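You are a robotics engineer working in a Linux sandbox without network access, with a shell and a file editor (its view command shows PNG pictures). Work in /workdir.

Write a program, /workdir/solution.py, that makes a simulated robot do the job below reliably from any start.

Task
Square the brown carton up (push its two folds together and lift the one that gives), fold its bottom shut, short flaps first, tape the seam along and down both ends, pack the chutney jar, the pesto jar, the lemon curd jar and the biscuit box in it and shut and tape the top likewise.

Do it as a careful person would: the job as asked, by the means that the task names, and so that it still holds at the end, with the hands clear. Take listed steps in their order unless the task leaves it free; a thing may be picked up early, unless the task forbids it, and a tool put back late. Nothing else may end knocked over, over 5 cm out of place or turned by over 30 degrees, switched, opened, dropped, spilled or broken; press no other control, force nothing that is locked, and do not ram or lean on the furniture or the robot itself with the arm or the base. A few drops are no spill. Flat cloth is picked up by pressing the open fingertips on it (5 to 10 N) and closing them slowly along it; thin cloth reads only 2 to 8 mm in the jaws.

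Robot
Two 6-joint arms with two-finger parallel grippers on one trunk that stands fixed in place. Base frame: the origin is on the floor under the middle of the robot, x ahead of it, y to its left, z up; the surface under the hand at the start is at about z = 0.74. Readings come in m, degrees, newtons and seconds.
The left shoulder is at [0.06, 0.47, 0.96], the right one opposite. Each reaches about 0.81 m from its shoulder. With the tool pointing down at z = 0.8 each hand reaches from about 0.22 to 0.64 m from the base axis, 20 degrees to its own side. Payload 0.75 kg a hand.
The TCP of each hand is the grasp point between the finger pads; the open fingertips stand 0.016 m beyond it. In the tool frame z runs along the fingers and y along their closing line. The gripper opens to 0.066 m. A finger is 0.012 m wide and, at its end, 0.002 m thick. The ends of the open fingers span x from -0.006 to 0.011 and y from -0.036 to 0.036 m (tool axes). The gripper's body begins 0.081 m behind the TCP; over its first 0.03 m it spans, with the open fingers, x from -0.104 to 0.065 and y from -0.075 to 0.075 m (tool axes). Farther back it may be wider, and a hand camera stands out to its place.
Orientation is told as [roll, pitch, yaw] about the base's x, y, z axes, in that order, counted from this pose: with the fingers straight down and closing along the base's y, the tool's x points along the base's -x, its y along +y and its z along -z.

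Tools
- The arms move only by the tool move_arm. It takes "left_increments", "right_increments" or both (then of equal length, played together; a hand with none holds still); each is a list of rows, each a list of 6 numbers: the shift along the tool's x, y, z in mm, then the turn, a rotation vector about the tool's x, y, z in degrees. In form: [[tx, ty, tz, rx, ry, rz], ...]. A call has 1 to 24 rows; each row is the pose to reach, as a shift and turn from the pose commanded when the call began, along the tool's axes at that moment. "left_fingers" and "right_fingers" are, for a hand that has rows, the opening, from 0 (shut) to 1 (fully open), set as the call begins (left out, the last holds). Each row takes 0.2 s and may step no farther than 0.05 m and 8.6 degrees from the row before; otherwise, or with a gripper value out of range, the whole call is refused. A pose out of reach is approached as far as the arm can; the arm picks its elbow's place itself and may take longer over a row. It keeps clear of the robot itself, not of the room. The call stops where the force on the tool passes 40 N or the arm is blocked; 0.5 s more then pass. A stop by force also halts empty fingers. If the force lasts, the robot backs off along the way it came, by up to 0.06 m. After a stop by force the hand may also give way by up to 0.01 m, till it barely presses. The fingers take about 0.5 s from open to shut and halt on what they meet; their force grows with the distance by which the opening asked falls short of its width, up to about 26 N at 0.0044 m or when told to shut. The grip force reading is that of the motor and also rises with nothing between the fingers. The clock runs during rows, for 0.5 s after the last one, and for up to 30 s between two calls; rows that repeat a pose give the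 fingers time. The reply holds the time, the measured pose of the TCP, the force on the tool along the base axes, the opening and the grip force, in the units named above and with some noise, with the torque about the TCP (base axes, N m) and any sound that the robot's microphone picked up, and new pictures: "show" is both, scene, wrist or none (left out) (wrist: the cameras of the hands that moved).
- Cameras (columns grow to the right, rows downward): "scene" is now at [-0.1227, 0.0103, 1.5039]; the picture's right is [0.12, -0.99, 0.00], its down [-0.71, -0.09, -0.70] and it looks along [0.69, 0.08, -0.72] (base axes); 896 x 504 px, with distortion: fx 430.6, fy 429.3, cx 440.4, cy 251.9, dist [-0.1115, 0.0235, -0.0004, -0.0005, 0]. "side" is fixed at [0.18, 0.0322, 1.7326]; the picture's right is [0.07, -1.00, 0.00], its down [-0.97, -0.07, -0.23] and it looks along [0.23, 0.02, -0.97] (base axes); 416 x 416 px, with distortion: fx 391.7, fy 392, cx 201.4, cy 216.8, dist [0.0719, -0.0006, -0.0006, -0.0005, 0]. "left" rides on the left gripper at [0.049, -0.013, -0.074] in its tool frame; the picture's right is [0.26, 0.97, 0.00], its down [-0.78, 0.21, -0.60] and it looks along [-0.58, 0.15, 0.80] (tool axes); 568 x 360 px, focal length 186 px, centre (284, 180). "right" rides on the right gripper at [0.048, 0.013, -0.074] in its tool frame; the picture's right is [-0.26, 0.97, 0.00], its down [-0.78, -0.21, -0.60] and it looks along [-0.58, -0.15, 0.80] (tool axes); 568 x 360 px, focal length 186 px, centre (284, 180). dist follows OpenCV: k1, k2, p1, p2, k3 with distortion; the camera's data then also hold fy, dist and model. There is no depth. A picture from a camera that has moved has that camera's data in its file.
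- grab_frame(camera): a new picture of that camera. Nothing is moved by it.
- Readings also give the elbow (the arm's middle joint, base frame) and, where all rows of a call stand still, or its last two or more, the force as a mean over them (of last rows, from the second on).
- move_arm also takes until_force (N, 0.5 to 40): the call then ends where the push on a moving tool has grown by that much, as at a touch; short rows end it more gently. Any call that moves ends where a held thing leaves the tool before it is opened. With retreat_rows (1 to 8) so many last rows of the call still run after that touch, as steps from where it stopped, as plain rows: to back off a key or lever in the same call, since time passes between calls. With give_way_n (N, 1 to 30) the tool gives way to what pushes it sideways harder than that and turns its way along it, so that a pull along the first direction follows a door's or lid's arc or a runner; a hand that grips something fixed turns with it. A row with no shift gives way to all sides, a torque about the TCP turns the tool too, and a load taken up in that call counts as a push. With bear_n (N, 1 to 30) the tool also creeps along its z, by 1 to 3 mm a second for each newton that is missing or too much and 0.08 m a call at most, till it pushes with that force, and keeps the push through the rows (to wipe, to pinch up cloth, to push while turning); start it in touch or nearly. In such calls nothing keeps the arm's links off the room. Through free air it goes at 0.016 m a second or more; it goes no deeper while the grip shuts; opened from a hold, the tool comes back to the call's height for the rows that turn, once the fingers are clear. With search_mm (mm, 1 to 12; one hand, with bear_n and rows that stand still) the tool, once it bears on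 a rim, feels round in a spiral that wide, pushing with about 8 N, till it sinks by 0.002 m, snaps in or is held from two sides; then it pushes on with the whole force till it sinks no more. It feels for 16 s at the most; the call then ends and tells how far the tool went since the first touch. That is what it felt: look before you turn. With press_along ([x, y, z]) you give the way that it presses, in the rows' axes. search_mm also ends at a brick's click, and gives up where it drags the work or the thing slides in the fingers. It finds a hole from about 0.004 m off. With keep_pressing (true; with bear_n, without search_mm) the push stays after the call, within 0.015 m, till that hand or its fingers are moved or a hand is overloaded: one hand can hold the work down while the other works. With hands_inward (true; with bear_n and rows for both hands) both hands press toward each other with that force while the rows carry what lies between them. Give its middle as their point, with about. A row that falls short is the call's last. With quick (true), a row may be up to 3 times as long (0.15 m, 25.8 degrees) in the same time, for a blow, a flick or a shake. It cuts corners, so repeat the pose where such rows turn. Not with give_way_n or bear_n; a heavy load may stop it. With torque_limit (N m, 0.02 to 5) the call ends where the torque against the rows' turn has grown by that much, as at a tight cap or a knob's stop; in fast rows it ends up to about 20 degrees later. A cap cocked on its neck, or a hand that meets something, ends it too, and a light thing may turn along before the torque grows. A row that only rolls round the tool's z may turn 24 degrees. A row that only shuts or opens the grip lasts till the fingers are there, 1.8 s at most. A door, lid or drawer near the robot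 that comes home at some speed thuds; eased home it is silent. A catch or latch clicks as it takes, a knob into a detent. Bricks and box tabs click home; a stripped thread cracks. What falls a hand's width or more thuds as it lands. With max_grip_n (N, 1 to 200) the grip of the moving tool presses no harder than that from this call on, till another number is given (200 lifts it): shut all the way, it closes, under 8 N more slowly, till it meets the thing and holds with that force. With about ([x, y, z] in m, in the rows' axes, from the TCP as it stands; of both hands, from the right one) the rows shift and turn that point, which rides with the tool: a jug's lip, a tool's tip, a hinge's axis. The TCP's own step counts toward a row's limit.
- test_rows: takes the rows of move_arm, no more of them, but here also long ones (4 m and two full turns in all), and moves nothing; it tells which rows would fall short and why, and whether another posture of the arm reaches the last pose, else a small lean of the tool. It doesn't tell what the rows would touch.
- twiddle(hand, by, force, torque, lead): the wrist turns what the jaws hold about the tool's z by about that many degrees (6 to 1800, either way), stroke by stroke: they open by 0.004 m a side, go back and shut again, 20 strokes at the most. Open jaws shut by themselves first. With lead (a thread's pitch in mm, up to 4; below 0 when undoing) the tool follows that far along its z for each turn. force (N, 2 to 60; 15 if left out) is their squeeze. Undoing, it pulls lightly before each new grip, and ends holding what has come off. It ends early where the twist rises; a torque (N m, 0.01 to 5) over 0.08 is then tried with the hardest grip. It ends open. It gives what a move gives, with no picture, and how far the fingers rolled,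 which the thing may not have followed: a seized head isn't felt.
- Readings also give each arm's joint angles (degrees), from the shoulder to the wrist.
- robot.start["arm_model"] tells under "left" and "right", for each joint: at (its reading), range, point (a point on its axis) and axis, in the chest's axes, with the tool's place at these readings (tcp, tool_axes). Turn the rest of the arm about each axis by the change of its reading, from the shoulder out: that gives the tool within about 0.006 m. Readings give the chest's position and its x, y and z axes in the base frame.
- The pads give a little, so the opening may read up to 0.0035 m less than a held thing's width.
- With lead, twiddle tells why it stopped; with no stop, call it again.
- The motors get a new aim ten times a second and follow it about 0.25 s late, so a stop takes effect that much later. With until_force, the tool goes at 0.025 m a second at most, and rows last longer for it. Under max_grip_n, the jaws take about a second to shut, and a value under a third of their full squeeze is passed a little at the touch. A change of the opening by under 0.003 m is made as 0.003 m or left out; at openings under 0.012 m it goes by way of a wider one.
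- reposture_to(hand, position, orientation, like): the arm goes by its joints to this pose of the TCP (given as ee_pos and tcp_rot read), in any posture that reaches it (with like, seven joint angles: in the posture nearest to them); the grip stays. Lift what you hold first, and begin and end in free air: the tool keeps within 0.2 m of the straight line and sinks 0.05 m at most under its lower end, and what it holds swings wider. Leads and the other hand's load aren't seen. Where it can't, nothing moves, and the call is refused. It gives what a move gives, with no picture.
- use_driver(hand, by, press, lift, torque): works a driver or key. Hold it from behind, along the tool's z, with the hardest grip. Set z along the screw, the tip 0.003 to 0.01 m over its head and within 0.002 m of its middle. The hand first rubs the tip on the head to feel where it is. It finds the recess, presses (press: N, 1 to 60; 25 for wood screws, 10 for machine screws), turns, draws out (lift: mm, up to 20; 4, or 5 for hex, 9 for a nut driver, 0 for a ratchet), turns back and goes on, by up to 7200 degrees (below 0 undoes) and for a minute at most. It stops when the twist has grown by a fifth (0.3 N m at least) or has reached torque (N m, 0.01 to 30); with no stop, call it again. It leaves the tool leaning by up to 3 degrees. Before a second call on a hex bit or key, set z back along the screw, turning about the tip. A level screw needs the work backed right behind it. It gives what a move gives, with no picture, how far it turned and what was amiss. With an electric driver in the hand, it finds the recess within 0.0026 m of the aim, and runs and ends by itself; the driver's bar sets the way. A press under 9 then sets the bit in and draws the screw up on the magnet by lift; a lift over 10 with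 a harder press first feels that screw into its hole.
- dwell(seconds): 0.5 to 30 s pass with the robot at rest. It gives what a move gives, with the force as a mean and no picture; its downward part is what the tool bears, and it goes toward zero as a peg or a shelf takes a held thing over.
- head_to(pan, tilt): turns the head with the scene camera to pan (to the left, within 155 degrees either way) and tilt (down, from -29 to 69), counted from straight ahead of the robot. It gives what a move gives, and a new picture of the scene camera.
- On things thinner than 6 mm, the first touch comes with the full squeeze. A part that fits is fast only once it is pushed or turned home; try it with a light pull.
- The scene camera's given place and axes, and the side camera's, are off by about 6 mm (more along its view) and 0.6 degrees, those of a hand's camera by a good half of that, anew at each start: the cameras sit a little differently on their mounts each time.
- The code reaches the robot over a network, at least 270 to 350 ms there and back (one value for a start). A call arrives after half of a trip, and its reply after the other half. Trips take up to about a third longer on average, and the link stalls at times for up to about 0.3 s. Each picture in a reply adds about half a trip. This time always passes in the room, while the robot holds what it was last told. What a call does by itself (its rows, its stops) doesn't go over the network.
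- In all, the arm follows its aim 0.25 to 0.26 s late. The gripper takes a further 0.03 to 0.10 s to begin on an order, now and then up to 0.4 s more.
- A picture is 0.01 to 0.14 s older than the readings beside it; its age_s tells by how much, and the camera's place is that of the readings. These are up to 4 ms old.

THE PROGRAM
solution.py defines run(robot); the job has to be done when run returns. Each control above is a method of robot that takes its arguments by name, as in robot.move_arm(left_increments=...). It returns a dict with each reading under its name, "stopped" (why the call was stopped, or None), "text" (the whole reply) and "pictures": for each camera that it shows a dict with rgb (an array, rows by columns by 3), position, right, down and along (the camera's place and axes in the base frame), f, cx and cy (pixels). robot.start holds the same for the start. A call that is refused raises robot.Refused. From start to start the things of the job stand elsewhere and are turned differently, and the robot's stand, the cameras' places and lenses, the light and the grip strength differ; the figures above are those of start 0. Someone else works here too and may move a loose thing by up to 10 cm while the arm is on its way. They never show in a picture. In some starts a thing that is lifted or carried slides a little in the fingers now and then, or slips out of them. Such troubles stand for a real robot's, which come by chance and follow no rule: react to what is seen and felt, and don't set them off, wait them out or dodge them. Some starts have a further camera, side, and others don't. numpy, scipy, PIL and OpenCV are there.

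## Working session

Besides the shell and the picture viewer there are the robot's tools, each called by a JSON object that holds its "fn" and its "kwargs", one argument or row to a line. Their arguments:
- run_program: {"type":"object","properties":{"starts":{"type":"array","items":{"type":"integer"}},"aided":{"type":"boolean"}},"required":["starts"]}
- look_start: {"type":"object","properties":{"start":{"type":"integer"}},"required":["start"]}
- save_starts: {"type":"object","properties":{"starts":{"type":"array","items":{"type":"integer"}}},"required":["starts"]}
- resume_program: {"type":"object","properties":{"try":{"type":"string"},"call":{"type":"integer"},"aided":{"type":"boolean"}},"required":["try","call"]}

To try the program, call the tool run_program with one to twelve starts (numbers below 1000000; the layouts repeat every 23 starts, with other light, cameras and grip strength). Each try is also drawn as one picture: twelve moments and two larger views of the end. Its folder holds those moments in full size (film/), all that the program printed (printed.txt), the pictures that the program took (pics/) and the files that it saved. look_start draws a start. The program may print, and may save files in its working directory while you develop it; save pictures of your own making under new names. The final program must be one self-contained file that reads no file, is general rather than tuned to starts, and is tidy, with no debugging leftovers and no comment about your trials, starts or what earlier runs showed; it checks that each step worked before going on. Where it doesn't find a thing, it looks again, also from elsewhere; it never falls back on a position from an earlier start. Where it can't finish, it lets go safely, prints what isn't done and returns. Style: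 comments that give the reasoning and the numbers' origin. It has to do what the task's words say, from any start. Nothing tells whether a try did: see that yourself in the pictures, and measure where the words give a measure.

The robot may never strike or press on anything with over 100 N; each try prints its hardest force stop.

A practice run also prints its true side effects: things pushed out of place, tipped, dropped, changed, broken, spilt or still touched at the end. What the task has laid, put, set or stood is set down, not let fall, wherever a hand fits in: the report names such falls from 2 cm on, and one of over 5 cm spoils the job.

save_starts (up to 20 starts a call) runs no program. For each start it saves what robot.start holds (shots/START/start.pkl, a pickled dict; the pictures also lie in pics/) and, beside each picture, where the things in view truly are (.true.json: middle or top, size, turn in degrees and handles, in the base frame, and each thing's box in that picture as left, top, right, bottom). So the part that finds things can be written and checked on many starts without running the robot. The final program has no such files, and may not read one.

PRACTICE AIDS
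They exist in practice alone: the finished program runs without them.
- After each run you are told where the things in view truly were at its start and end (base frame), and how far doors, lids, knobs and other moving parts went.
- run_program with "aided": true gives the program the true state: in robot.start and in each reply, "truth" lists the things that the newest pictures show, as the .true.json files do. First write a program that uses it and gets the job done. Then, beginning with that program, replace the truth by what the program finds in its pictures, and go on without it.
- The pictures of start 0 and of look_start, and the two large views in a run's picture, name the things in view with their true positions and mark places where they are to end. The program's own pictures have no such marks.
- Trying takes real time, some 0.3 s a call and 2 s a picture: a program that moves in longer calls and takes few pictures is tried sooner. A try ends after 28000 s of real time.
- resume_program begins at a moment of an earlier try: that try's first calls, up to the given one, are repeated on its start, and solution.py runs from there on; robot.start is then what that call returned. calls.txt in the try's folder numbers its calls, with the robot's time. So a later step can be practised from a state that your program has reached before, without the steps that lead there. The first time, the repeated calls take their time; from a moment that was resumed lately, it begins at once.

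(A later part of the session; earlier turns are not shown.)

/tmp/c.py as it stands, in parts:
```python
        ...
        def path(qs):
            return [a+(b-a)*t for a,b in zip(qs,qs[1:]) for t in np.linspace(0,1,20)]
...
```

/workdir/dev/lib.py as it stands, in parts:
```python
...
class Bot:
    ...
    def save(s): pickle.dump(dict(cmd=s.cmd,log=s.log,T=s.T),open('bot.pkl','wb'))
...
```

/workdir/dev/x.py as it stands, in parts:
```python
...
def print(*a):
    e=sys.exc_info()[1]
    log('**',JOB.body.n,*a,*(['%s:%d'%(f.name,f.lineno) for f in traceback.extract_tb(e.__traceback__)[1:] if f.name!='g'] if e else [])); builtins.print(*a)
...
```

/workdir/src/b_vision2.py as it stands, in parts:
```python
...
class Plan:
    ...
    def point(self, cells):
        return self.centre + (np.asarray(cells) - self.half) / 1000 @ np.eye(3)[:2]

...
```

View /workdir/v/m.png

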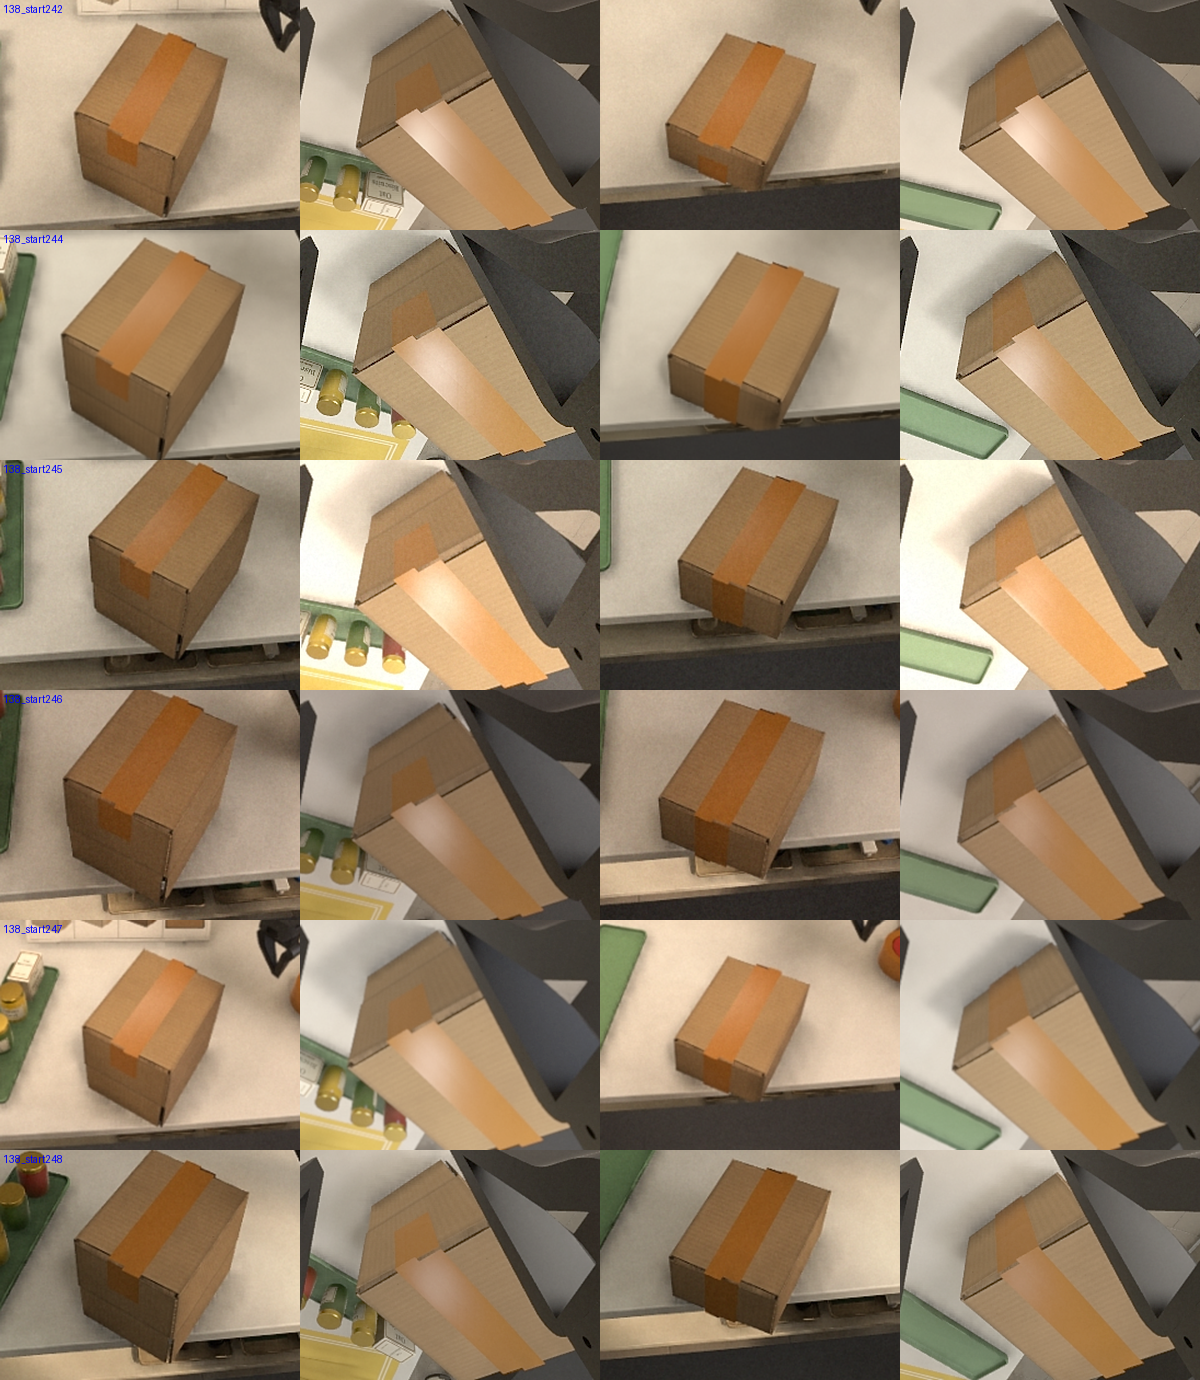

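```bash
cd /workdir; cat src/a_core.py
```

```text
"""Make up a flat carton, tape its bottom, pack three jars and a biscuit box in it, and tape its top.

The stages, in the task's order:
  1. Find carton, tray and tape gun, and calibrate the arms and cameras on the flat carton.
  2. Push the two folds together and lift the one that gives; bend the tube square and stand it bottom up.
  3. Fold the short flaps, then the long ones.  While the left hand holds them, the right one lays tape up the
     far wall, along the seam and down the near wall, and puts the gun back.
  4. Turn the carton upright, spread its top flaps and set the four things down in it.
  5. Shut and tape the top like the bottom.

The carton is found by fitting a model of its twelve boards to the edges in the pictures.  The soft arms have no
force sensor, so touch is felt, and force is set, by how far a hand trails its command.  Each step checks its
result by sight, touch, grip or sound; after a mishap the hands let go, the robot looks again and the stage goes on
from what it finds.  The sizes of things are measured in the pictures.  Units are metres, degrees and newtons.
"""
import collections
import contextlib
import functools
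import itertools
import re
import warnings

import cv2
import numpy as np
from scipy import ndimage, optimize
from scipy.spatial.transform import Rotation

warnings.filterwarnings("ignore", message="Gimbal lock")


class Failed(Exception):
    """A step did not work."""


class Stopped(Failed):
    """The robot ended a move early: by force, blocked, or because a held thing left the hand."""


# ----------------------------------------------------------------------------
# Geometry.  A pose is a pair (position, rotation matrix) in the base frame.
# ----------------------------------------------------------------------------
X, Y, Z = np.eye(3)
FINGERS_DOWN = np.diag([-1.0, 1.0, -1.0])


def vec(*parts):
    return np.array(parts, float)


def unit(v):
    return np.asarray(v, float) / np.linalg.norm(v)


def flat(v):
    return np.asarray(v, float) * (1, 1, 0)


def heading(degrees):
    return vec(np.cos(np.radians(degrees)), np.sin(np.radians(degrees)), 0)


def bearing(v):
    return float(np.degrees(np.arctan2(v[1], v[0])))


def wrap(degrees, period=360):
    return (degrees + period / 2) % period - period / 2


def spin(degrees):
    return cv2.Rodrigues(np.radians(vec(*degrees)))[0]


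def turn(axis, degrees):
    return spin(unit(axis) * degrees)


def rotvec(matrix):
    return np.degrees(Rotation.from_matrix(matrix).as_rotvec())


def tool_axes(along, back):
    """Tool frame whose fingers point `along` and whose x (the camera's side) is nearest to `back`."""
    z = unit(along)
    x = unit(back - (back @ z) * z)
    return np.column_stack([x, np.cross(z, x), z])


def leaning(toward, tilt):
    """Fingers `tilt` degrees up from straight down toward a level direction, camera below."""
    s, c = np.sin(np.radians(tilt)), np.cos(np.radians(tilt))
    return tool_axes(toward * s - Z * c, -toward * c - Z * s)


TIP = 0.016  # the fingertips stand this far beyond the TCP


def tips_at(point, axes):
    return point - axes[:, 2] * TIP, axes


# ----------------------------------------------------------------------------
# The arms.  Link lengths and joint ranges are those of robot.start["arm_model"].
# ----------------------------------------------------------------------------
UPPER_ARM = vec(0.05955, 0, 0.3)
FOREARM, HAND = 0.3, 0.1998
REACH = 0.596  # from shoulder to wrist, 1 cm short of the straight arm
RANGES = np.array([[-175, 175], [-104, 70], [2, 178], [-175, 175], [-105, 126], [-175, 175]], float)
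STIFFNESS = vec(84, 265, 240, 64, 120, 20)  # N m / rad, from the force readings while pressing


class Arm:
    """Kinematics of one arm, and the command that brings its soft joints to a wanted pose."""

    def __init__(self, name):
        self.name = name
        self.sign = 1 if name == "right" else -1
        self.shoulder = vec(0.06, -0.47 * self.sign, 0.96)
        self.nose = Z * TIP  # the point that pushes, in the tool's frame
        self.load = 0.0, self.nose  # weight (N) and middle of what the hand holds
        self.offsets = np.zeros(6)  # true joint angles minus read ones, see calibrate()

    def read(self, reply):
        name = self.name
        axes = Rotation.from_euler("xyz", reply[name + "_tcp_rot"], degrees=True).as_matrix()
        self.told = vec(*reply[name + "_ee_pos"]), axes @ FINGERS_DOWN
        self.told_joints = np.delete(vec(*reply[name + "_joint angles"]), 2)
        self.pose = self.corrected(self.told, self.told_joints, self.offsets)
        self.joints = self.told_joints + self.offsets
        self.force = vec(*reply[name + "_wrist_force"])
        self.gap = reply[name + "_finger_gap"]

    def corrected(self, pose, q, offsets):
        """Where a thing on the hand truly is that is told to be at `pose` with the joints reading q."""
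        told, true = self.chain(q)[2], self.chain(q + offsets)[2]
        change = true[1] @ told[1].T
        return true[0] + change @ (pose[0] - told[0]), change @ pose[1]

    def take_stock(self):
        """Begin anew from where the arm is."""
        self.goal, self.goal_joints = self.pose, self.joints
        self.lean = np.zeros(6)
        self.trim = np.zeros(6)
        self.push = np.zeros(3)

    def lose_command(self):
        """The command is about the pose that is read; `lost` stays set till it is known for sure."""
        self.take_stock()
        self.sent, self.lost = self.told, True

    def chain(self, q):
        """Elbow, wrist and tool pose at these joint angles."""
        axes = turn(Z, self.sign * q[0]) @ turn(Y, q[1])
        elbow = self.shoulder + axes @ UPPER_ARM
        axes = axes @ turn(Y, q[2] - 90)
        wrist = elbow + axes[:, 0] * FOREARM
        axes = axes @ turn(X, self.sign * q[3]) @ turn(Y, q[4]) @ turn(X, self.sign * q[5])
        return elbow, wrist, (wrist + axes[:, 0] * HAND, axes[:, ::-1] * (-1, 1, 1))

    def postures(self, pose):
        """The two elbow-up solutions (wrist plain, wrist flipped), or none when out of reach."""
        position, axes = pose
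        wrist = position - axes[:, 2] * HAND - self.shoulder
        upper, span, out = np.linalg.norm(UPPER_ARM), np.linalg.norm(wrist), np.hypot(*wrist[:2])
        cosine = (upper ** 2 + span ** 2 - FOREARM ** 2) / (2 * upper * span)
        if abs(cosine) > 1:
            return []
        rise = np.arctan2(wrist[2], out) + np.arccos(cosine)
        slope = np.degrees(np.arctan2(wrist[2] - upper * np.sin(rise), out - upper * np.cos(rise)))
        shoulder = 90 - np.degrees(rise + np.arctan2(UPPER_ARM[0], UPPER_ARM[2]))
        forearm = turn(Z, bearing(wrist)) @ turn(Y, -slope)
        a, b, c = Rotation.from_matrix(forearm.T @ (axes * (-1, 1, 1))[:, ::-1]).as_euler("XYX", degrees=True)
        arm = self.sign * bearing(wrist), shoulder, 90 - slope - shoulder
        return [vec(*arm, self.sign * a, b, self.sign * c),
                vec(*arm, wrap(self.sign * a + 180), -b, wrap(self.sign * c + 180))]

    def plain(self, pose):
        """The posture with the plain wrist, which all steps use; out of reach, one beyond all ranges."""
        return (self.postures(self.within_reach(pose)) or [np.full(6, 360.0)])[0]

    def posture(self, pose):
        q = self.plain(pose)
        if room(q - self.offsets) < 0:
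            raise Failed(f"the {self.name} arm cannot reach {np.round(pose[0], 3)}")
        return q

    def span(self, pose):
        return np.linalg.norm(pose[0] - pose[1][:, 2] * HAND - self.shoulder)

    def within_reach(self, pose):
        """The pose, its wrist swung about the fingertips toward the shoulder as far as the arm's length asks."""
        tips = pose[0] + pose[1][:, 2] * TIP
        for lean in range(50):
            leant = tips_at(tips, turn(np.cross(pose[1][:, 2], tips - self.shoulder), lean) @ pose[1])
            if self.span(leant) <= REACH:
                break
        return leant

    def nearest(self, pose, q):
        """The posture that a continuous motion from q takes; rolls may run past their ranges."""
        found = [q + wrap(p - q) for p in self.postures(pose)]
        return min(found, key=lambda p: np.abs(p - q).sum()) if found else None

    def bending(self, pose):
        """By how many degrees shoulder or elbow turn on the way from the goal to this pose."""
        q = self.nearest(pose, self.goal_joints)
        return 0 if q is None else abs(q - self.goal_joints)[:3].max()

    def aim(self, pose):
        """Make `pose` the goal and return the command for it: goal plus sag plus friction lag."""
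        q = self.nearest(pose, self.goal_joints)
        if q is None or room(q - self.offsets) < 0:
            raise Failed(f"the {self.name} arm cannot reach {np.round(pose[0], 3)}")
        self.lean = np.clip(self.lean + (q - self.goal_joints) / 0.2, -1, 1)
        self.trim = self.trim * np.exp(-np.linalg.norm(pose[0] - self.goal[0]) / 0.15)  # it only holds where it was measured
        self.goal, self.goal_joints = pose, q
        # Fitted to the joint readings in free air: gravity pulls shoulder and elbow down, and a moving
        # joint trails by its friction, which in the shoulder grows with the hand's lever (degrees).
        lever = np.linalg.norm(flat(pose[0] - pose[1][:, 2] * HAND * 0.6 - self.shoulder))
        sag = vec(0, 2.75 * lever - 0.25, 0.5, 0, 0, 0)
        friction = vec(0.15, 1.8 * lever - 0.05, 0.53, 0.2, 0.22, 0.22)
        give = self.give(q, self.push, self.nose) + self.give(q, Z * self.load[0], self.load[1])
        command = q - self.offsets - sag + self.lean * friction + self.trim + give
        return self.chain(np.clip(command, *RANGES.T))[2]

    def give(self, q, force, point):
        """By how many degrees the joints must be sent past q for this point of the tool to exert this force."""
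        if not force.any():
            return 0
        points = [pose[0] + pose[1] @ point for *_, pose in map(self.chain, [q, *(q + np.eye(6) * 0.1)])]
        return np.degrees((points[1:] - points[0]) @ force / np.radians(0.1) / STIFFNESS)

    @property
    def lag(self):
        """How far the tool has stayed behind its goal: about 2 mm in free air, more against a thing."""
        return self.goal[0] - self.pose[0]

    @property
    def tips(self):
        return self.pose[0] + self.pose[1][:, 2] * TIP

    def shifted(self, by):
        return self.goal[0] + by, self.goal[1]


def room(q):
    """Degrees left to the nearest joint limit."""
    return float(np.minimum(q - RANGES[:, 0], RANGES[:, 1] - q).min())


def between(start, end, count):
    swing = Rotation.from_matrix(start[1].T @ end[1]).as_rotvec()
    return [(start[0] + (end[0] - start[0]) * t, start[1] @ Rotation.from_rotvec(swing * t).as_matrix())
            for t in np.arange(1, count + 1) / count]


def increment(base, pose):
    return [*map(float, base[1].T @ (pose[0] - base[0]) * 1000), *map(float, rotvec(base[1].T @ pose[1]))]


class Body:
    """Both arms, moved by poses in the base frame."""

    def __init__(self, robot):
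        self.robot = robot
        self.left, self.right = self.arms = Arm("left"), Arm("right")
        self.heard = []
        for arm in self.arms:
            arm.read(robot.start)
            arm.lose_command()

    def call(self, name, **arguments):
        reply = getattr(self.robot, name)(**arguments)
        if "left_ee_pos" in reply:
            for arm in self.arms:
                arm.read(reply)
        for line in reply["text"].splitlines():
            if line.startswith("heard"):
                self.heard += re.findall("rip|snap|thud", line)
        return reply

    def reposture(self, arm, q):
        """Go to these joint angles by the robot's own planner, which also makes the command known."""
        arm.goal_joints, arm.lean, arm.trim = q, np.zeros(6), np.zeros(6)
        position, axes = arm.aim(arm.chain(q)[2])
        self.call("reposture_to", hand=arm.name, position=position.tolist(), like=np.insert(q, 2, 0).tolist(),
                  orientation=Rotation.from_matrix(axes @ FINGERS_DOWN).as_euler("xyz", degrees=True).tolist())
        arm.sent, arm.lost = (position, axes), False

    def move(self, paths, step=0.03, swing=6.0, fingers=None, push=None, rest=0, **options):
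        """Play {arm: pose or list of poses} together.

        step (m) and swing (degrees) limit a row of 0.2 s, as do 4 N and 6 degrees in shoulder or elbow (faster,
        their friction reads as 40 N); rest adds rows that stand still; push is {arm: force} that the fingertips
        are to exert from the first of the poses on.
        """
        fingers, push = fingers or {}, push or {}
        paths = {arm: [arm.within_reach(pose) for pose in ([path] if isinstance(path, tuple) else path)]
                 for arm, path in paths.items()}
        for arm in (*fingers, *push):
            paths.setdefault(arm, [arm.goal])
        rows = {arm: [] for arm in paths}
        for i in range(max(map(len, paths.values()))):
            ends = {arm: path[min(i, len(path) - 1)] for arm, path in paths.items()}
            gains = {arm: push.get(arm, arm.push) - arm.push for arm in paths}
            count = int(np.ceil(max(max(np.linalg.norm(end[0] - arm.goal[0]) / step, np.linalg.norm(gains[arm]) / 4,
                                        np.linalg.norm(rotvec(arm.goal[1].T @ end[1])) / swing, arm.bending(end) / 6, 1)
                                    for arm, end in ends.items()) - 1e-6))
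            for arm, end in ends.items():
                for pose in between(arm.goal, end, count):
                    arm.push = arm.push + gains[arm] / count
                    rows[arm].append(arm.aim(pose))
        self.send({arm: poses + poses[-1:] * rest for arm, poses in rows.items()}, fingers, **options)

    def send(self, commands, fingers=None, **options):
        """Send {arm: commanded poses}, with rows added where a step is over the robot's limit."""
        rows = {arm: [arm.sent] for arm in commands}
        for poses in zip(*commands.values()):
            steps = [increment(rows[arm][-1], pose) for arm, pose in zip(rows, poses)]
            count = 1 + int(max(max(np.linalg.norm(step[:3]) / 49, np.linalg.norm(step[3:]) / 8.4) for step in steps))
            for arm, pose in zip(rows, poses):
                rows[arm] += between(rows[arm][-1], pose, count)
        for first in range(1, len(next(iter(rows.values()))), 24):
            arguments = dict(options)
            for arm, poses in rows.items():
                arguments[arm.name + "_increments"] = [increment(arm.sent, pose) for pose in poses[first:first + 24]]
                if fingers and arm in fingers and first == 1:
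                    arguments[arm.name + "_fingers"] = float(fingers[arm])
            reply = self.call("move_arm", **arguments)
            for arm, poses in rows.items():
                arm.sent = poses[first:first + 24][-1]
            stopped = reply["stopped"] or ("out of reach" if "out of reach" in reply["text"] else None)
            if stopped:
                row = re.search(r"row (\d+) \((\w+) hand", stopped)
                for arm in self.arms:
                    arm.lose_command()
                    if row and row[2] != arm.name and arm in rows:  # the other moving hand keeps that row's command
                        arm.sent = rows[arm][:first + int(row[1])][-1]
                raise Stopped(stopped.split(";")[0].split(" (the readings")[0])

    def settle(self, *arms):
        """In free air: take out what the readings show to be left of the error."""
        rows = {}
        for arm in arms:
            error = arm.goal_joints - arm.nearest(arm.pose, arm.goal_joints)
            error[3:] *= abs(arm.goal_joints[4]) > 12  # a straight wrist's rolls are ill-defined
            lean = np.clip(arm.lean + error / 0.2, -1, 1)
            arm.lean, arm.trim = lean, np.clip(arm.trim + 0.8 * error, -2.5, 2.5)
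            rows[arm] = [arm.aim(arm.goal)]
        self.send(rows)

    def place(self, paths, **options):
        """Move through free air and settle."""
        self.move(paths, **options)
        self.settle(*paths)

    def grip(self, fingers, **options):
        for arm in fingers:
            arm.lean = np.zeros(6)  # the moving fingers shake the joints loose, which would then run on by up to 7 mm
        self.move({arm: arm.goal for arm in fingers})
        self.move({}, fingers=fingers, rest=3, **options)  # only rows without any shift wait for the fingers

    def travel(self, targets, **options):
        """Go by the joints to {arm: joint angles or pose}; the caller sees to it that the way is free."""
        targets = {arm: arm.posture(aim) if isinstance(aim, tuple) else aim for arm, aim in targets.items()}
        count = max(np.max(np.abs(q - arm.goal_joints) / (3.5, 3, 4, 5, 4, 6)) for arm, q in targets.items())
        shares = np.linspace(0, 1, int(count) + 2)[1:]
        self.move({arm: [arm.chain(arm.goal_joints + (q - arm.goal_joints) * t)[2] for t in shares]
                   for arm, q in targets.items()}, step=0.045, swing=7.5, **options)
        for arm in targets:
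            if arm.lost:
                self.reposture(arm, arm.goal_joints)

    def feel(self, ways, reach, lag=0.004, step=0.004):
        """Advance {arm: direction} in steps till each arm trails by `lag`, so touches something.

        The pose readings are steady, while the force readings carry up to 15 N of friction; only the upward
        one, with about 5 N, is of use too.  Returns the arms that touched within `reach`.
        """
        ways, touched = dict(ways), []
        for _ in range(int(np.ceil(reach / step))):
            self.move({arm: arm.shifted(way * step) for arm, way in ways.items()})
            for arm in [arm for arm, way in ways.items() if arm.lag @ way > lag or -arm.force[2] * way[2] > 12]:
                touched.append(arm)
                del ways[arm]
            if not ways:
                break
        return touched
```

```bash
cd /workdir; cat src/c_room.py; cat src/z_run.py; cat runs/138_start243/printed.txt; wc -l runs/138_start243/calls.txt
```

```text
# ----------------------------------------------------------------------------
# What must not be touched, and the state of the job.
# ----------------------------------------------------------------------------
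PARKED = vec(40, -9, 96, 0, 93, 5)  # either arm's joints with the hand high on its own side
ASIDE = vec(0, -9, 96, 0, 93, 0)  # the same, out of the scene camera's way
GUN_SIDE = vec(0.48, -0.47, 0)  # the table before the right shoulder


def block(x, y, z):
    return np.array(list(itertools.product(*(np.linspace(a, b, int((b - a) / 0.025) + 2) for a, b in (x, y, z)))))


# The gripper in the tool's frame: rail, depth camera, hand camera, wrist, and the open fingers' backs.
GRIPPER = np.vstack([block((-0.023, 0.023), (-0.075, 0.075), (-0.111, -0.081)),
                     block((-0.104, -0.04), (-0.022, 0.022), (-0.13, -0.085)),
                     block((0.037, 0.065), (-0.026, 0.026), (-0.088, -0.06)),
                     block((-0.035, 0.035), (-0.035, 0.035), (-0.24, -0.111))])
FINGERS = np.array([(x * width, y * back, z) for z, width, back in ((0.014, 0.006, 0.036), (-0.01, 0.011, 0.047),
                                                                    (-0.03, 0.015, 0.056), (-0.055, 0.02, 0.065))
                    for x in (-1, 1) for y in (-1, 1)])


def posts(points, radius, top):
    """Obstacles are upright cylinders: x, y, radius and height of the top."""
    return np.array([(*point[:2], radius, top) for point in points]).reshape(-1, 4)


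NOTHING = posts([], 0, 0)


def gun_posts(front, nose, side):
    """The lying tape gun, from its handle's front end: handle, roll, and the arm that bears the roller."""
    left = np.cross(Z, nose) * side
    return np.vstack([posts(np.linspace(front, front - nose * 0.125, 7), 0.015, TABLE + 0.045),
                      posts([front + nose * 0.058 + left * 0.03], 0.053, TABLE + 0.06),
                      posts(np.linspace(front, front + nose * 0.155 - left * 0.03, 7), 0.02, TABLE + 0.06)])


def midline(points, half, count):
    middle = points.mean(0)
    way = np.linalg.svd(points - middle)[2][0]
    return np.linspace(middle - way * half, middle + way * half, count)


def distance(points, obstacles):
    """From the nearest of the points to the nearest obstacle."""
    beside = np.linalg.norm(points[:, None, :2] - obstacles[:, :2], axis=2) - obstacles[:, 2]
    return np.maximum(beside, points[:, 2:] - obstacles[:, 3]).min(initial=1)


def leeway(arm, pose, obstacles, carton=None):
    """How far (m) the hand at this pose is from trouble; below 0 it is in it.

    A degree to a joint's limit or to a nearly straight wrist counts as 3 mm.  The robot's own platform ends
    at x = 0.2 and z = 0.82, and the robot refuses to bring a wrist within 0.12 m of its shoulder's axis.
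    """
    found = arm.postures(pose)
    if not found or arm.span(pose) > REACH:
        return -1.0
    wrist = pose[0] - pose[1][:, 2] * HAND - arm.shoulder
    points = pose[0] + np.vstack([GRIPPER, FINGERS]) @ pose[1].T
    margins = [room(found[0]) * 0.003, (found[0][4] - 15) * 0.003, np.hypot(*wrist[:2]) - 0.12,
               np.maximum(points[:, 0] - 0.2, points[:, 2] - 0.82).min(), distance(points, obstacles)]
    if carton:
        middles, axes, halves = carton.boards()
        margins.append((abs(np.einsum("bij,nbj->nbi", axes, points[:, None] - middles)) - halves).max(2).min())
    return min(margins)


# How far the carton's freedoms are in doubt when it is looked for, in each of its states.
FLAT = changes(0.02, 0.003, 0.3, 5)
LYING = changes(0.02, 0.001, 0.5, 6, corner=12, upper=2, lower=2)
HANGING = changes(0.012, 0.005, 3, 3, corner=12, upper=3, lower=2)
STANDING = changes(0.015, 0.001, 0.5, 6, corner=8, upper=12, lower=2)
HELD = changes(0.008, 0.001, 0.5, 4, corner=3, upper=10, lower=1)
TAPED = changes(0.015, 0.001, 0.5, 6, corner=1, upper=2, lower=2)
WIDE = 20, 14, 10, 7, 5, 4, 3  # how many pixels off an edge is sought, round by round, after a rough guess


class Job:
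    """The robot, and what it has seen."""

    def __init__(self, robot):
        self.body = Body(robot)
        self.eyes = Eyes(self.body)
        self.carton = self.edge = self.tray = self.gun = None
        self.gun_home = None  # where the tape gun lay, till it is put back
        self.aloft = ()  # the arms that hold the carton off the table
        self.carried = None  # the thing to pack that is in the left hand
        self.packed = []
        self.passes = 0  # with the tape gun, over the seam that is in work

    def views(self, arm, spot):
        """Pictures to seek a thing in: the scene camera's, then a hand's from above round `spot`."""
        yield self.eyes.look()
        for swing in (0, -25, 25):
            out = turn(Z, swing) @ unit(flat(spot - arm.shoulder))
            self.body.travel({arm: tips_at(flat(spot) - out * 0.14 + Z * 0.97, leaning(out, 5))}, fingers={arm: 1})
            yield self.eyes.look(arm.name)

    def seek(self, name, finder, arm, spot):
        for view in self.views(arm, spot):
            found = finder(view)
            if found is not None:
                return found
        raise Failed(f"the {name} is nowhere to be seen")

    def survey(self):
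        """Look over the table with the arms aside."""
        self.body.travel(dict.fromkeys(self.body.arms, ASIDE))
        self.edge = find_table_edge(self.eyes.look())
        self.tray = self.seek("tray", find_tray, self.body.left, vec(0.5, 0.2, 0))
        self.seek_gun()

    def seek_gun(self):
        found = self.seek("tape gun", lambda view: find_gun(view, GUN_SIDE, 0.4), self.body.right, GUN_SIDE)
        self.gun = found._replace(side=1)  # only a look from above tells otherwise

    def obstacles(self):
        """The tray, the row of things down its middle, and the tape gun."""
        return np.vstack([posts(self.tray, 0.002, TABLE + 0.013), gun_posts(*self.gun),
                          posts(midline(self.tray, 0.14, 12), 0.03, TRAY_FLOOR + JAR[1])])

    def locate(self, doubt, *hands, guess=None):
        """Find the carton near where it should be; failing that, farther off, and then with all cameras."""
        guess = guess or self.carton
        views = [self.eyes.look(camera) for camera in ("scene", *(arm.name for arm in hands))]
        carton, shares = self.eyes.fit(guess, doubt, views)
        for more in ((), [arm for arm in self.body.arms if arm.offsets.any() and arm not in hands]):
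            if shares[0] < 0.75:
                views += [self.eyes.look(arm.name) for arm in more]
                other, others = self.eyes.fit(views[0].search(guess, 110, 50), doubt, views, WIDE)
                if others[0] > shares[0]:
                    carton, shares = other, others
        if shares[0] < 0.5:
            raise Failed("the carton does not look as it should")
        self.carton = carton
        return carton

    def relocate(self, *options):
        """After a mishap: of several (guess, doubt) as to how the carton is now, take what fits the picture best."""
        view = self.eyes.look()
        carton, shares = max((self.eyes.fit(start, doubt, [view], WIDE) for guess, doubt in options
                              for start in (guess, view.search(guess, 110, 50))), key=lambda fit: fit[1][0])
        if shares[0] < 0.6:
            raise Failed("the carton does not look as it should")
        self.carton = carton
        return carton

    def free_place(self, x, y, along, overhang, gap):
        """The place for the standing carton nearest to (x, y) that has its middle `overhang` behind the
        table's edge and keeps `gap` from the tray.
        """
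        place = vec(max(x, self.edge + overhang), y, TABLE)
        corners = np.array(((1, 1), (1, -1), (-1, -1), (-1, 1))) @ (along * 0.104, np.cross(Z, along) * 0.079)
        while distance(rim(place + corners), self.obstacles()) < gap and place[1] > -0.14:
            place -= Y * 0.005
        return place


# The seam's direction.  For taping, the right hand has to reach round both ends with the gun; for packing,
# the left hand has to reach down into the far corners.
TAPING, PACKING = heading(148), heading(160)

# Postures that look at the flat carton and between them move every joint widely: of some hundred such
# postures, the seven that leave the least doubt in the fingertips' place (0.8 mm).
VIEWPOINTS = {
    "left": ((43, 35, 85, 78, 55, -55), (43, 48, 42, 31, 88, -96), (81, 37, 70, -63, 69, -135), (79, 29, 96, -74, 55, -92),
             (77, 41, 60, -40, 76, 23), (76, 45, 44, -21, 86, 88), (32, 53, 51, 73, 81, 111)),
    "right": ((6, 34, 70, 53, 98, 117), (72, 47, 47, -28, 105, 54), (79, 19, 110, -68, 81, 14), (84, 34, 86, -56, 89, -108),
              (79, 37, 75, -54, 102, -144), (21, 36, 55, 28, 92, -160), (18, 22, 100, 55, 65, -20))}


def calibrate(job):
    """Use the flat carton as a target to find the joints' offsets and how the three cameras are mounted.

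    As read, the fingertips are up to 15 mm and 6 degrees off; afterwards they agree with the pictures to 1 or 2 mm.
    """
    body, eyes = job.body, job.eyes
    for _ in range(3):
        job.locate(FLAT)
        views = [eyes.look()]
        for arm in body.arms:
            for q in VIEWPOINTS[arm.name]:
                body.travel({arm: vec(*q)}, fingers={arm: 1}, rest=2)
                views.append(eyes.look(arm.name))
            body.travel({arm: PARKED})
        views.append(eyes.look())
        before = dict(eyes.errors)
        carton, shares = eyes.fit(lying(job.carton.wall(LEFT)[0], job.carton.along), changes(0.02, 0.0005, 0.1, 3), views,
                                  (36, 30, 20, 12, 8, 5, 4, 3, 3), learn=True)
        if min(shares[0], shares[-1]) > 0.7 and np.median(shares) > 0.7:
            job.carton = carton
            for arm in body.arms:
                arm.offsets = eyes.errors[arm.name][6:]
                body.reposture(arm, ASIDE)
            return
        eyes.errors = before  # the carton was moved meanwhile
    raise Failed("the cameras do not agree about the carton")


# ----------------------------------------------------------------------------
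# The job.
# ----------------------------------------------------------------------------
def let_go(job):
    """Set down whatever is held, and bring the hands clear."""
    body = job.body
    left, right = body.arms
    for arm in body.arms:
        arm.take_stock()
        arm.lost = True  # an overloaded arm gives way without saying so
    if job.aloft:
        arms, job.aloft = job.aloft, ()
        body.feel(dict.fromkeys(arms, -Z), 0.12, lag=0.005)
    if job.carried:
        put_back(job)
    gun = job.gun_home and holds_gun(right)
    if gun:
        side = job.carton.side
        body.move({right: [right.shifted(Z * 0.05 + side * 0.05), right.shifted(Z * 0.09 + side * 0.18)]}, step=0.012)
    else:
        right.nose, right.load = Z * TIP, (0.0, Z)
    free = [left] if gun else body.arms
    body.move({}, fingers={arm: 0.5 if holds_card(arm) else min(arm.gap / 0.066, 1) for arm in free}, rest=3)
    low = [arm for arm in free if arm.tips[2] < 1.0]
    if low:
        body.move({arm: [backed(arm.goal, 0.03), (flat(backed(arm.goal, 0.05)[0]) + Z * 1.02, arm.goal[1])] for arm in low},
                  step=0.015)
    for arm in free:
        body.travel({arm: PARKED})
    if gun:
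        return_gun(job)


def look_again(job, stage):
    """Find out what a mishap has made of the carton."""
    carton = job.carton
    if stage is square_up:
        upright = standing(carton.centre, unit(flat(carton.along)))
        job.relocate(*((lying(*flat_frame(carton), corner), LYING) for corner in (2, 28)),
                     *((upright.but(corner=corner), STANDING) for corner in (30, 60, 85)))
    elif stage is turn_over:
        job.relocate((carton, TAPED))
    elif stage is not get_ready:
        # Seen edge on, a long flap hardly shows: only those angles are tried that it can have sprung back to.
        sprung = np.minimum(carton.upper[2:], carton.upper[2:] * 0.55)
        options = carton.upper, (50, 50, *sprung), (85, 85, *sprung), (*carton.upper[:2], -22, -22), -22
        job.relocate(*((carton.but(upper=upper), STANDING) for upper in options))


STAGES = ((get_ready, "finding the things"), (square_up, "squaring the carton up"),
          (seal, "shutting and taping the bottom"), (turn_over, "turning the carton upright"),
          (spread_flaps, "spreading the top flaps"), (pack, "packing"), (seal, "shutting and taping the top"))
TRIES = 6


def see_through(job, stage, name):
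    """Do a stage, beginning it anew after a mishap.  Tells whether it is done."""
    mishaps = Failed, job.body.robot.Refused, ValueError, cv2.error  # the last two where a picture gives nothing to fit
    for attempt in range(TRIES):
        try:
            if attempt:
                look_again(job, stage)
            stage(job)
            return True
        except mishaps as mishap:
            print(f"While {name}: {mishap}.")
        for _ in range(TRIES):
            with contextlib.suppress(*mishaps):
                let_go(job)
                break
    return False


def run(robot):
    job = Job(robot)
    for index, (stage, name) in enumerate(STAGES):
        if not see_through(job, stage, name):
            print("Not done: " + ", ".join(name for _, name in STAGES[index:]) + ".")
            return
    print("The carton is packed, shut and taped.")
While squaring the carton up: the right arm cannot reach [ 0.322 -0.364  0.757].
While squaring the carton up: the right arm cannot reach [ 0.322 -0.364  0.757].
While squaring the carton up: the right arm cannot reach [ 0.322 -0.364  0.757].
While squaring the carton up: the right arm cannot reach [ 0.322 -0.364  0.757].
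While squaring the carton up: the right arm cannot reach [ 0.322 -0.364  0.757].
While squaring the carton up: the right arm cannot reach [ 0.322 -0.364  0.757].
Not done: squaring the carton up, shutting and taping the bottom, turning the carton upright, spreading the top flaps, packing, shutting and taping the top.
192 runs/138_start243/calls.txt
```

```bash
cd /workdir; ls runs/138_start242/film | tail -5; ls runs/138_start242/pics | sort -n | tail -8; ls runs/138_start242; python3 - <<'E'
from PIL import Image
import glob,os
fs=sorted(glob.glob('/workdir/runs/138_start242/pics/*scene.png'),key=lambda f:int(os.path.basename(f).split('_')[0]))
W=Image.new('RGB',(1400,600))
for i,f in enumerate(fs[-2:]):
    print(f)
    W.paste(Image.open(f).convert('RGB').crop((390,220,540,360)).resize((700,600),Image.LANCZOS).point(lambda v:min(255,int(255*(v/255)**.7))),(i*700,0))
W.save('/workdir/v/z.png')
E
```

```text
07_1070s.png
08_1109s.png
09_1156s.png
10_1224s.png
11_1349s.png
707_scene.json
707_scene.png
754_scene.json
754_scene.png
755_scene.json
755_scene.png
757_right.json
757_right.png
calls.txt
film
film.png
pics
printed.txt
solution.py
/workdir/runs/138_start242/pics/754_scene.png
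/workdir/runs/138_start242/pics/755_scene.png
```

View /workdir/v/z.png

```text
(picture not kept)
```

```bash
cd /workdir; cat src/f_tape.py
```

```text
# ----------------------------------------------------------------------------
# Taping.  Lifted by the front of its handle, the gun swings nose down between the pads till the handle's tail
# rests against the gripper, after 46 to 54 degrees.  That is its seat.
# ----------------------------------------------------------------------------
SEAT = 49.0
HANDLE = 0.022  # its thickness, as the jaws read it


def seated(seat):
    """The held gun in the tool's frame: its axes (nose, left, the roller's axle) and the middle of its roller."""
    axes = turn(Y, -seat) @ np.diag([1.0, -1.0, -1.0])
    return axes, axes @ vec(0.202, -0.033, 0.011)


def holds_gun(arm):
    return HANDLE - 0.004 < arm.gap < 0.04  # askew, it reads more


def gun_grasp(arm, gun, lift=0.0):
    """The hand on the lying gun's handle, or on the way up from it, on which the roller stays put.

    The hand leans a little to keep the wrist bent, and turns off the handle's line where the wrist's range ends.
    """
    point, nose = flat(gun.front) - gun.nose * 0.03, gun.nose
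    for skew in sorted(range(-14, 15), key=abs):
        way = turn(Z, skew) @ nose
        axes = tool_axes(leaning(way, 8)[:, 2], way)
        low, high = (arm.plain((point + Z * (TABLE + z), axes)) for z in (0.026, 0.25))
        if min(room(low - arm.offsets), room(high - arm.offsets)) > 3.5 and low[5] * high[5] > 0:
            return point + nose * np.interp(lift, (0.03, 0.12), (0, 0.04)) + Z * (TABLE + 0.026 + lift), axes
    raise Failed("the right hand cannot reach the tape gun")


def take_gun(job):
    body = job.body
    left, right = body.arms
    seam, push = left.goal, left.push
    for _ in range(4):
        body.travel({right: ASIDE}, fingers={right: 1})
        job.seek_gun()
        body.travel({right: (gun_grasp(right, job.gun)[0] + Z * 0.17, gun_grasp(right, job.gun)[1])})
        found = find_gun(job.eyes.look("right"), job.gun.front, 0.2)
        if found is None or found.side != 1 or np.linalg.norm(flat(found.front - job.gun.front)) > 0.025:
            continue
        job.gun = found
        point, axes = gun_grasp(right, found)
        body.travel({right: (point + Z * 0.05, axes)})
        body.place({right: (point, axes)}, step=0.012)
        body.grip({right: 0}, max_grip_n=11)  # in a hard grip it would not swing
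        if holds_gun(right):
            job.gun_home = job.gun_home or found
            right.load = 2.0, seated(SEAT)[1] / 2
            try:
                body.move({right: [gun_grasp(right, found, lift) for lift in (0.06, 0.12, 0.22)]}, step=0.012, rest=3)
            except Stopped:  # the gun has slipped out, and the stop has taken the left hand's push off the seam
                body.reposture(left, left.posture((seam[0] + Z * 0.012, seam[1])))
                body.move({left: seam}, push={left: push}, step=0.004)
            body.grip({right: 0}, max_grip_n=200)
            if holds_gun(right):
                right.nose = seated(SEAT)[1]
                return
        right.load = 0.0, Z
        body.grip({right: 1}, max_grip_n=200)
        body.move({right: (flat(right.goal[0]) + Z * 0.95, right.goal[1])})
    raise Failed("the right hand does not get hold of the tape gun")


def return_gun(job):
    body, right = job.body, job.body.right
    q = right.posture(gun_grasp(right, job.gun_home, 0.22))
    body.travel({right: vec(q[0], *right.goal_joints[1:])})  # the gun stands out by 0.2 m: it turns far from the carton
    body.travel({right: q}, rest=2)
    right.nose, right.load = Z * TIP, (0.0, Z)
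    body.move({right: [gun_grasp(right, job.gun_home, lift) for lift in (0.12, 0.06, 0.002)]}, step=0.01)
    body.grip({right: 1})
    job.gun, job.gun_home = job.gun_home, None
    body.move({right: right.shifted(Z * 0.15)})
    body.travel({right: PARKED})


def on_handle(point, nose, camera, pitch, roll=0):
    """The hand across the gun's handle, camera toward the nose (1) or the tail (-1), leaning toward the nose by `pitch`."""
    return point, turn(nose, roll) @ tool_axes(leaning(nose, pitch)[:, 2], nose * camera)


def bring_gun_home(job):
    """Take the fallen gun near its tail, from where it hangs straight down, and lay it in its place with the roll up."""
    body, right = job.body, job.body.right
    (front, nose, side), home = job.gun, job.gun_home
    behind, length = 0.09, 0.28  # from the grip to the handle's front, and to 2 cm beyond the nose

    def arc(front, nose, angle, stretch):
        """The grip's place with the gun raised by this angle.  Its nose is always drawn: pushed, it would jam."""
        cosine, sine = heading(angle)[:2]
        return flat(front) + nose * (stretch * length * (1 - cosine) - behind) + Z * (TABLE + 0.024 + length * sine)

    def rising(angle, camera, pitch, roll):
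        stretch = np.clip(((GUN_SIDE - front) @ nose + behind) / length, -0.3, 0.6)
        return on_handle(arc(front, nose, angle, stretch), nose, camera, pitch * (1 - angle / 90), roll * (1 - angle / 90))

    def wrist_room(*poses):
        return min(room(right.plain(pose)) for pose in poses) * 0.003

    obstacles, face = gun_posts(*job.gun), side or 1
    grasp = max(itertools.product((-face, face), range(-40, 41, 10), range(-24, 25, 12)), key=lambda grasp: min(
        0.02, leeway(right, rising(0, *grasp), obstacles, job.carton), wrist_room(rising(90, *grasp)))
        - (abs(grasp[1]) + abs(grasp[2])) * 1e-5)
    point, axes = rising(0, *grasp)
    body.travel({right: (point + Z * 0.12, axes)}, fingers={right: 1})
    body.move({right: (point + Z * 0.05, axes)})
    body.place({right: (point, axes)}, step=0.012)
    body.grip({right: 0}, max_grip_n=11)
    try:
        if not holds_gun(right):
            return
        body.move({right: [rising(angle, *grasp) for angle in range(15, 91, 15)]}, step=0.015)
        # The face that was up now looks the way that the nose did.  The gun is drawn down well within reach and
        # then slid into place; the wrist's range may ask for a skew.
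        ways = [[on_handle(arc(home.front - way * max(0, home.front[0] - 0.46) * (angle > 2), way, angle, 1.1), way,
                           grasp[0] * face, min(angle * 0.8, 40)) for angle in range(82, 0, -10)]
                for way in (turn(Z, skew) @ home.nose for skew in (0, -7, 7, -14, 14))]
        way = max(ways, key=lambda poses: min(0.015, wrist_room(*poses)))
        body.travel({right: (way[-2][0] + Z * (length - 0.04), way[-1][1])}, rest=3)
        body.grip({right: 0}, max_grip_n=200)  # now the nose goes along as the hand leans
        body.move({right: way}, step=0.012)
        if not side:  # on edge, it topples from 26 degrees on
            body.move({right: (way[-1][0] + Z * 0.025, turn(home.nose, 50) @ way[-1][1])})
    finally:
        body.grip({right: 1}, max_grip_n=200)
        body.move({right: [backed(right.goal, 0.05), (flat(right.goal[0]) + Z * max(0.97, right.goal[0][2]), right.goal[1])]})


def view_gun(job):
    """See from above how the gun lies.  All of it shows only where it lies across the hand camera's picture."""
    body, right = job.body, job.body.right
    body.travel({right: ASIDE}, fingers={right: 1})
    spot = job.seek("tape gun", lambda view: find_red(view, GUN_SIDE, 0.4), right, GUN_SIDE)
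    out = flat(spot - right.shoulder)
    over = flat(right.shoulder) + unit(out) * min(np.linalg.norm(out), 0.54) + Z * 0.98  # farther out, the hand would lean
    for swing in (90, 30, -30, -90):
        back = turn(Z, swing) @ -unit(out)
        body.travel({right: tips_at(over + back * 0.02, tool_axes(-Z, back))})
        found = find_gun(job.eyes.look("right"), spot, 0.3)
        if found and abs(found.nose @ back) < 0.65:
            return found
    raise Failed("the fallen tape gun does not look as it should")


def recover_gun(job):
    """After the gun has slipped out of the hand: put it back where it was."""
    for _ in range(4):
        job.gun, home = view_gun(job), job.gun_home
        if job.gun.side == 1 and np.linalg.norm(job.gun.front - home.front) < 0.035 and job.gun.nose @ home.nose > 0.95:
            job.gun_home = None
            return job.body.travel({job.body.right: PARKED})
        bring_gun_home(job)
    raise Failed("the fallen tape gun is not back in its place")


def roller_at(carton, seat, along, height, slope, roll=0.0):
    """The hand's pose that has the roller's middle `along` the seam and `height` over the shut flaps.

    The handle stands `slope` degrees up from the way of travel; `roll` turns the gun about the seam.
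    """
    a, s = carton.along, carton.side
    gun, roller = seated(seat)
    nose = -turn(s, -slope) @ a
    axes = turn(a, roll) @ np.column_stack([nose, np.cross(s, nose), s]) @ gun.T
    return carton.lid + a * along + Z * height - axes @ roller, axes


def find_seat(job, seat):
    """See where the held gun's tape is, from a guess of the seat: a degree of swing moves it by 3 mm.

    The tape is a band 48 mm wide, with a log ratio of red to blue of 0.9 and more where card has 0.7.  Seen
    aslant, it seems 4 to 8 mm farther right than it is.  That is left in, as the gun can only swing to the right.
    """
    point, axes = job.body.right.pose
    gun, roller = seated(seat)
    nose, left, axle = (axes @ gun).T
    colours = job.eyes.look().strip(point + axes @ roller - left * 0.01 - nose * 0.012, -nose, axle, 0.025)
    tint = np.clip(np.median(colours[..., 0] - colours[..., 2], 0), 0.3, 0.9)
    band = np.correlate(tint, np.repeat((-1 / 16, 0, 1 / 45, 0, -1 / 16), (8, 4, 45, 4, 8)), "valid")
    if band.max() < 0.35 or band.argmax() in (0, len(band) - 1):
        return None
    return seat - (band.argmax() - len(band) // 2) / 3.2


def lay_tape(job):
    """Lay the tape up the far wall, along the seam and down the near wall, and cut it there.

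    The roller (12 mm radius) touches a wall 115 mm from the middle.  The gun lays tape only while its handle
    is within 110 degrees of the way of travel and the roller presses with some 5 N; it is heard to rip off
    the roll.
    """
    body = job.body
    left, right = body.arms
    carton = squared(job.locate(HELD, guess=job.carton.but(upper=90)))
    a, s = carton.along, carton.side
    point, axes = roller_at(carton, SEAT, -0.145, 0.02, 112, -14)
    body.travel({right: (point + s * 0.13, axes)}, rest=2)
    seat = find_seat(job, SEAT)
    if seat is None:
        raise Failed("the tape gun does not sit in the hand as it should")
    right.nose = seated(seat)[1]

    def roll(*stages, push=None, step=0.005):
        body.move({right: [roller_at(carton, seat, *stage) for stage in stages]}, step=step, swing=3,
                  push=None if push is None else {right: push})

    def level():
        return (right.pose[0] + right.pose[1] @ right.nose - carton.lid)[2]

    # On the far wall a steady push pries the jaws open, so the tape is dabbed on, with the handle as flat as
    # the arm allows: with the wrist more than 0.52 m out, a weak shoulder no longer lifts the gun.  For each
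    # millimetre that a dab pries them open, the roller sinks by 12 mm and the gun swings back by 0.9 degrees.
    for slope in range(136, 110, -2):
        pose = roller_at(carton, seat, -0.13, -0.02, slope, -14)
        if right.span(pose) < 0.57 and np.linalg.norm(flat(backed(pose, HAND)[0] - right.shoulder)) < 0.52:
            break
    roll((-0.14, -0.038, slope, -14), step=0.02)
    body.place({right: roller_at(carton, seat, -0.13, -0.038, slope, -14)})
    pries = {6: 0, 8: 0.0003, 9: 0.0007}  # by the dab's force
    for height in (-0.038, -0.021, -0.002)[job.passes % 3:]:  # the farther it has swung, the weaker the hold
        for force, pry in pries.items():
            roll((-0.128, height + 12 * pry, slope, -14), push=0 * Z, step=0.01)
            body.heard.clear()
            roll((-0.112, height + 12 * pry, slope, -14), push=a * force, step=0.03)
            pries[force], seat = max(pry, right.gap - HANDLE), seat - 900 * max(0, right.gap - HANDLE)
            if body.heard:
                break
    roll((-0.125, 0.002, slope, -14), push=0 * Z)
    roll((-0.118, 0.025, slope - 12, -14), (-0.085, 0.024, 84))  # pressed down sooner, it catches on the edge
    seat = find_seat(job, seat) or seat
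    body.place({right: roller_at(carton, seat, -0.085, 0.024, 84)})
    # Pressed down too hard, the hand gives sideways and the gun swings: so the height is found by touch.
    body.feel({right: -Z}, 0.027, lag=0.0015, step=0.003)
    for _ in range(4):
        low = level() - 0.004
        roll((-0.085, low, 84), push=-Z * 4)
        if level() > low + 0.002:
            break
    else:
        raise Failed("the roller does not meet the carton")
    body.heard.clear()
    roll((-0.005, low, 100))
    if "rip" not in body.heard:
        raise Failed("the tape does not take")

    # Half taped, the flaps stay shut: the left hand leaves the seam and holds the carton by its left edge.
    body.move({left: [left.shifted(Z * 0.03 + a * 0.01), left.shifted(Z * 0.05 + a * 0.05 - s * 0.08),
                      left.shifted(Z * 0.05 + a * 0.05 - s * 0.16)]}, push={left: 0 * Z}, step=0.015)
    point, axes = tips_at(on_flap(carton, LEFT, 90, 0.021, 0.002) - a * 0.035, leaning(turn(Z, 16) @ s, 48))
    body.travel({left: (point + Z * 0.04 - s * 0.05, axes)})
    body.place({left: (point + Z * 0.02, axes)})
    body.move({left: (point, axes)}, push={left: -Z * 8}, step=0.006)

    carton = carton.but(centre=carton.centre - s * 0.007 * (job.passes % 2))  # after a miss, allow for more swing
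    job.passes += 1
    roll((0.03, low, 85), (0.06, 0.008, 65), (0.095, 0.008, 47))
    roll((0.13, 0.010, 33), push=-Z)
    # The pressed roller hangs a centimetre and more below its goal.  On the low, upright carton the gripper is
    # rolled up to clear the robot's platform down to a depth of 36 mm.  On the high one it is rolled down, to
    # spare the shoulder, and where the jaws have proved weak the handle is flatter, which shortens the push's lever.
    deepest, slope, lean = (0.036, 16, 8) if carton.lower.min() > 45 else (0.04, max(9, 18 - 7000 * pries[8]), -8)
    roll((0.135, 0.0, slope, lean), push=0 * Z)
    for depth in np.arange(0.002, 0.04, 0.005):
        roll((0.111, -depth, slope, lean), push=-a * 5)
        if level() < 0.003 - deepest or right.lag[2] < -0.001:
            break
    roll((0.113, -depth - 0.008, 21, lean))
    roll((0.115, -depth - 0.008, 55))  # the blade meets the tape at about 48 degrees
    roll((0.145, -depth, 52), (0.145, 0.06, 60), push=0 * Z, step=0.01)
    body.move({right: right.shifted(s * 0.2 + Z * 0.05)})
    body.move({left: [left.shifted(Z * 0.03), left.shifted(Z * 0.1 - s * 0.08)]}, push={left: 0 * Z}, step=0.012)
    body.travel({left: PARKED})


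def taped(view, start, along, across, length):
    """Whether tape lies on every 20 mm of a line: 8 to 18 mm from it, the colour is not that of 30 to 42 mm."""
    colours = view.strip(start, along, across, length)
    cells = colours.reshape(-1, 20, *colours.shape[1:])[:, 6:14].mean(1)
    aside = abs(np.arange(cells.shape[1]) - cells.shape[1] // 2)
    change = cells[:, (aside >= 8) & (aside <= 18)].mean(1) - cells[:, (aside >= 30) & (aside <= 42)].mean(1)
    return np.linalg.norm(change, axis=1).min() > 0.07


def check_tape(job):
    """Whether tape runs along the whole seam and 40 mm down either end.  The far one takes the hand's camera."""
    body, right = job.body, job.body.right
    carton = squared(job.locate(TAPED, guess=job.carton.but(upper=90)))
    a, s = carton.along, carton.side
    near, far = (carton.lid + a * (LENGTH / 2 + BOARD) * sign for sign in (1, -1))
    scene = job.eyes.look()
    back = unit(s * 0.5 - a)
    body.travel({right: tips_at(far + back * 0.11 + Z * 0.05, leaning(-back, -15))}, fingers={right: 1})
    hand = job.eyes.look("right")
    body.travel({right: PARKED})
    return taped(scene, far + a * BOARD, a, s, LENGTH) and taped(scene, near, -Z, s, 0.04) and taped(hand, far, -Z, s, 0.04)


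def seal(job):
    """Fold the upper end shut and tape it, or do what is left of that after a mishap."""
    if job.gun_home:
        recover_gun(job)
    carton = job.locate(STANDING)
    if carton.lower.min() < 45:
        if carton.upper[RIGHT] < 25 and (abs(carton.corner - 90) > 15 or astray(carton, bottom_up(job)) > 0.035):
            square_up(job)
    elif carton.upper.max() < 10:
        draw_to(job, standing(job.free_place(0.34, -0.12, TAPING, 0.065, 0.03), TAPING, shut=True))
    if not (is_shut(job.carton) and check_tape(job)):
        for step in (fold_flaps, take_gun, lay_tape, return_gun):
            step(job)
        if not check_tape(job):
            raise Failed("the tape does not cover the seam and both ends")
    job.passes = 0
```

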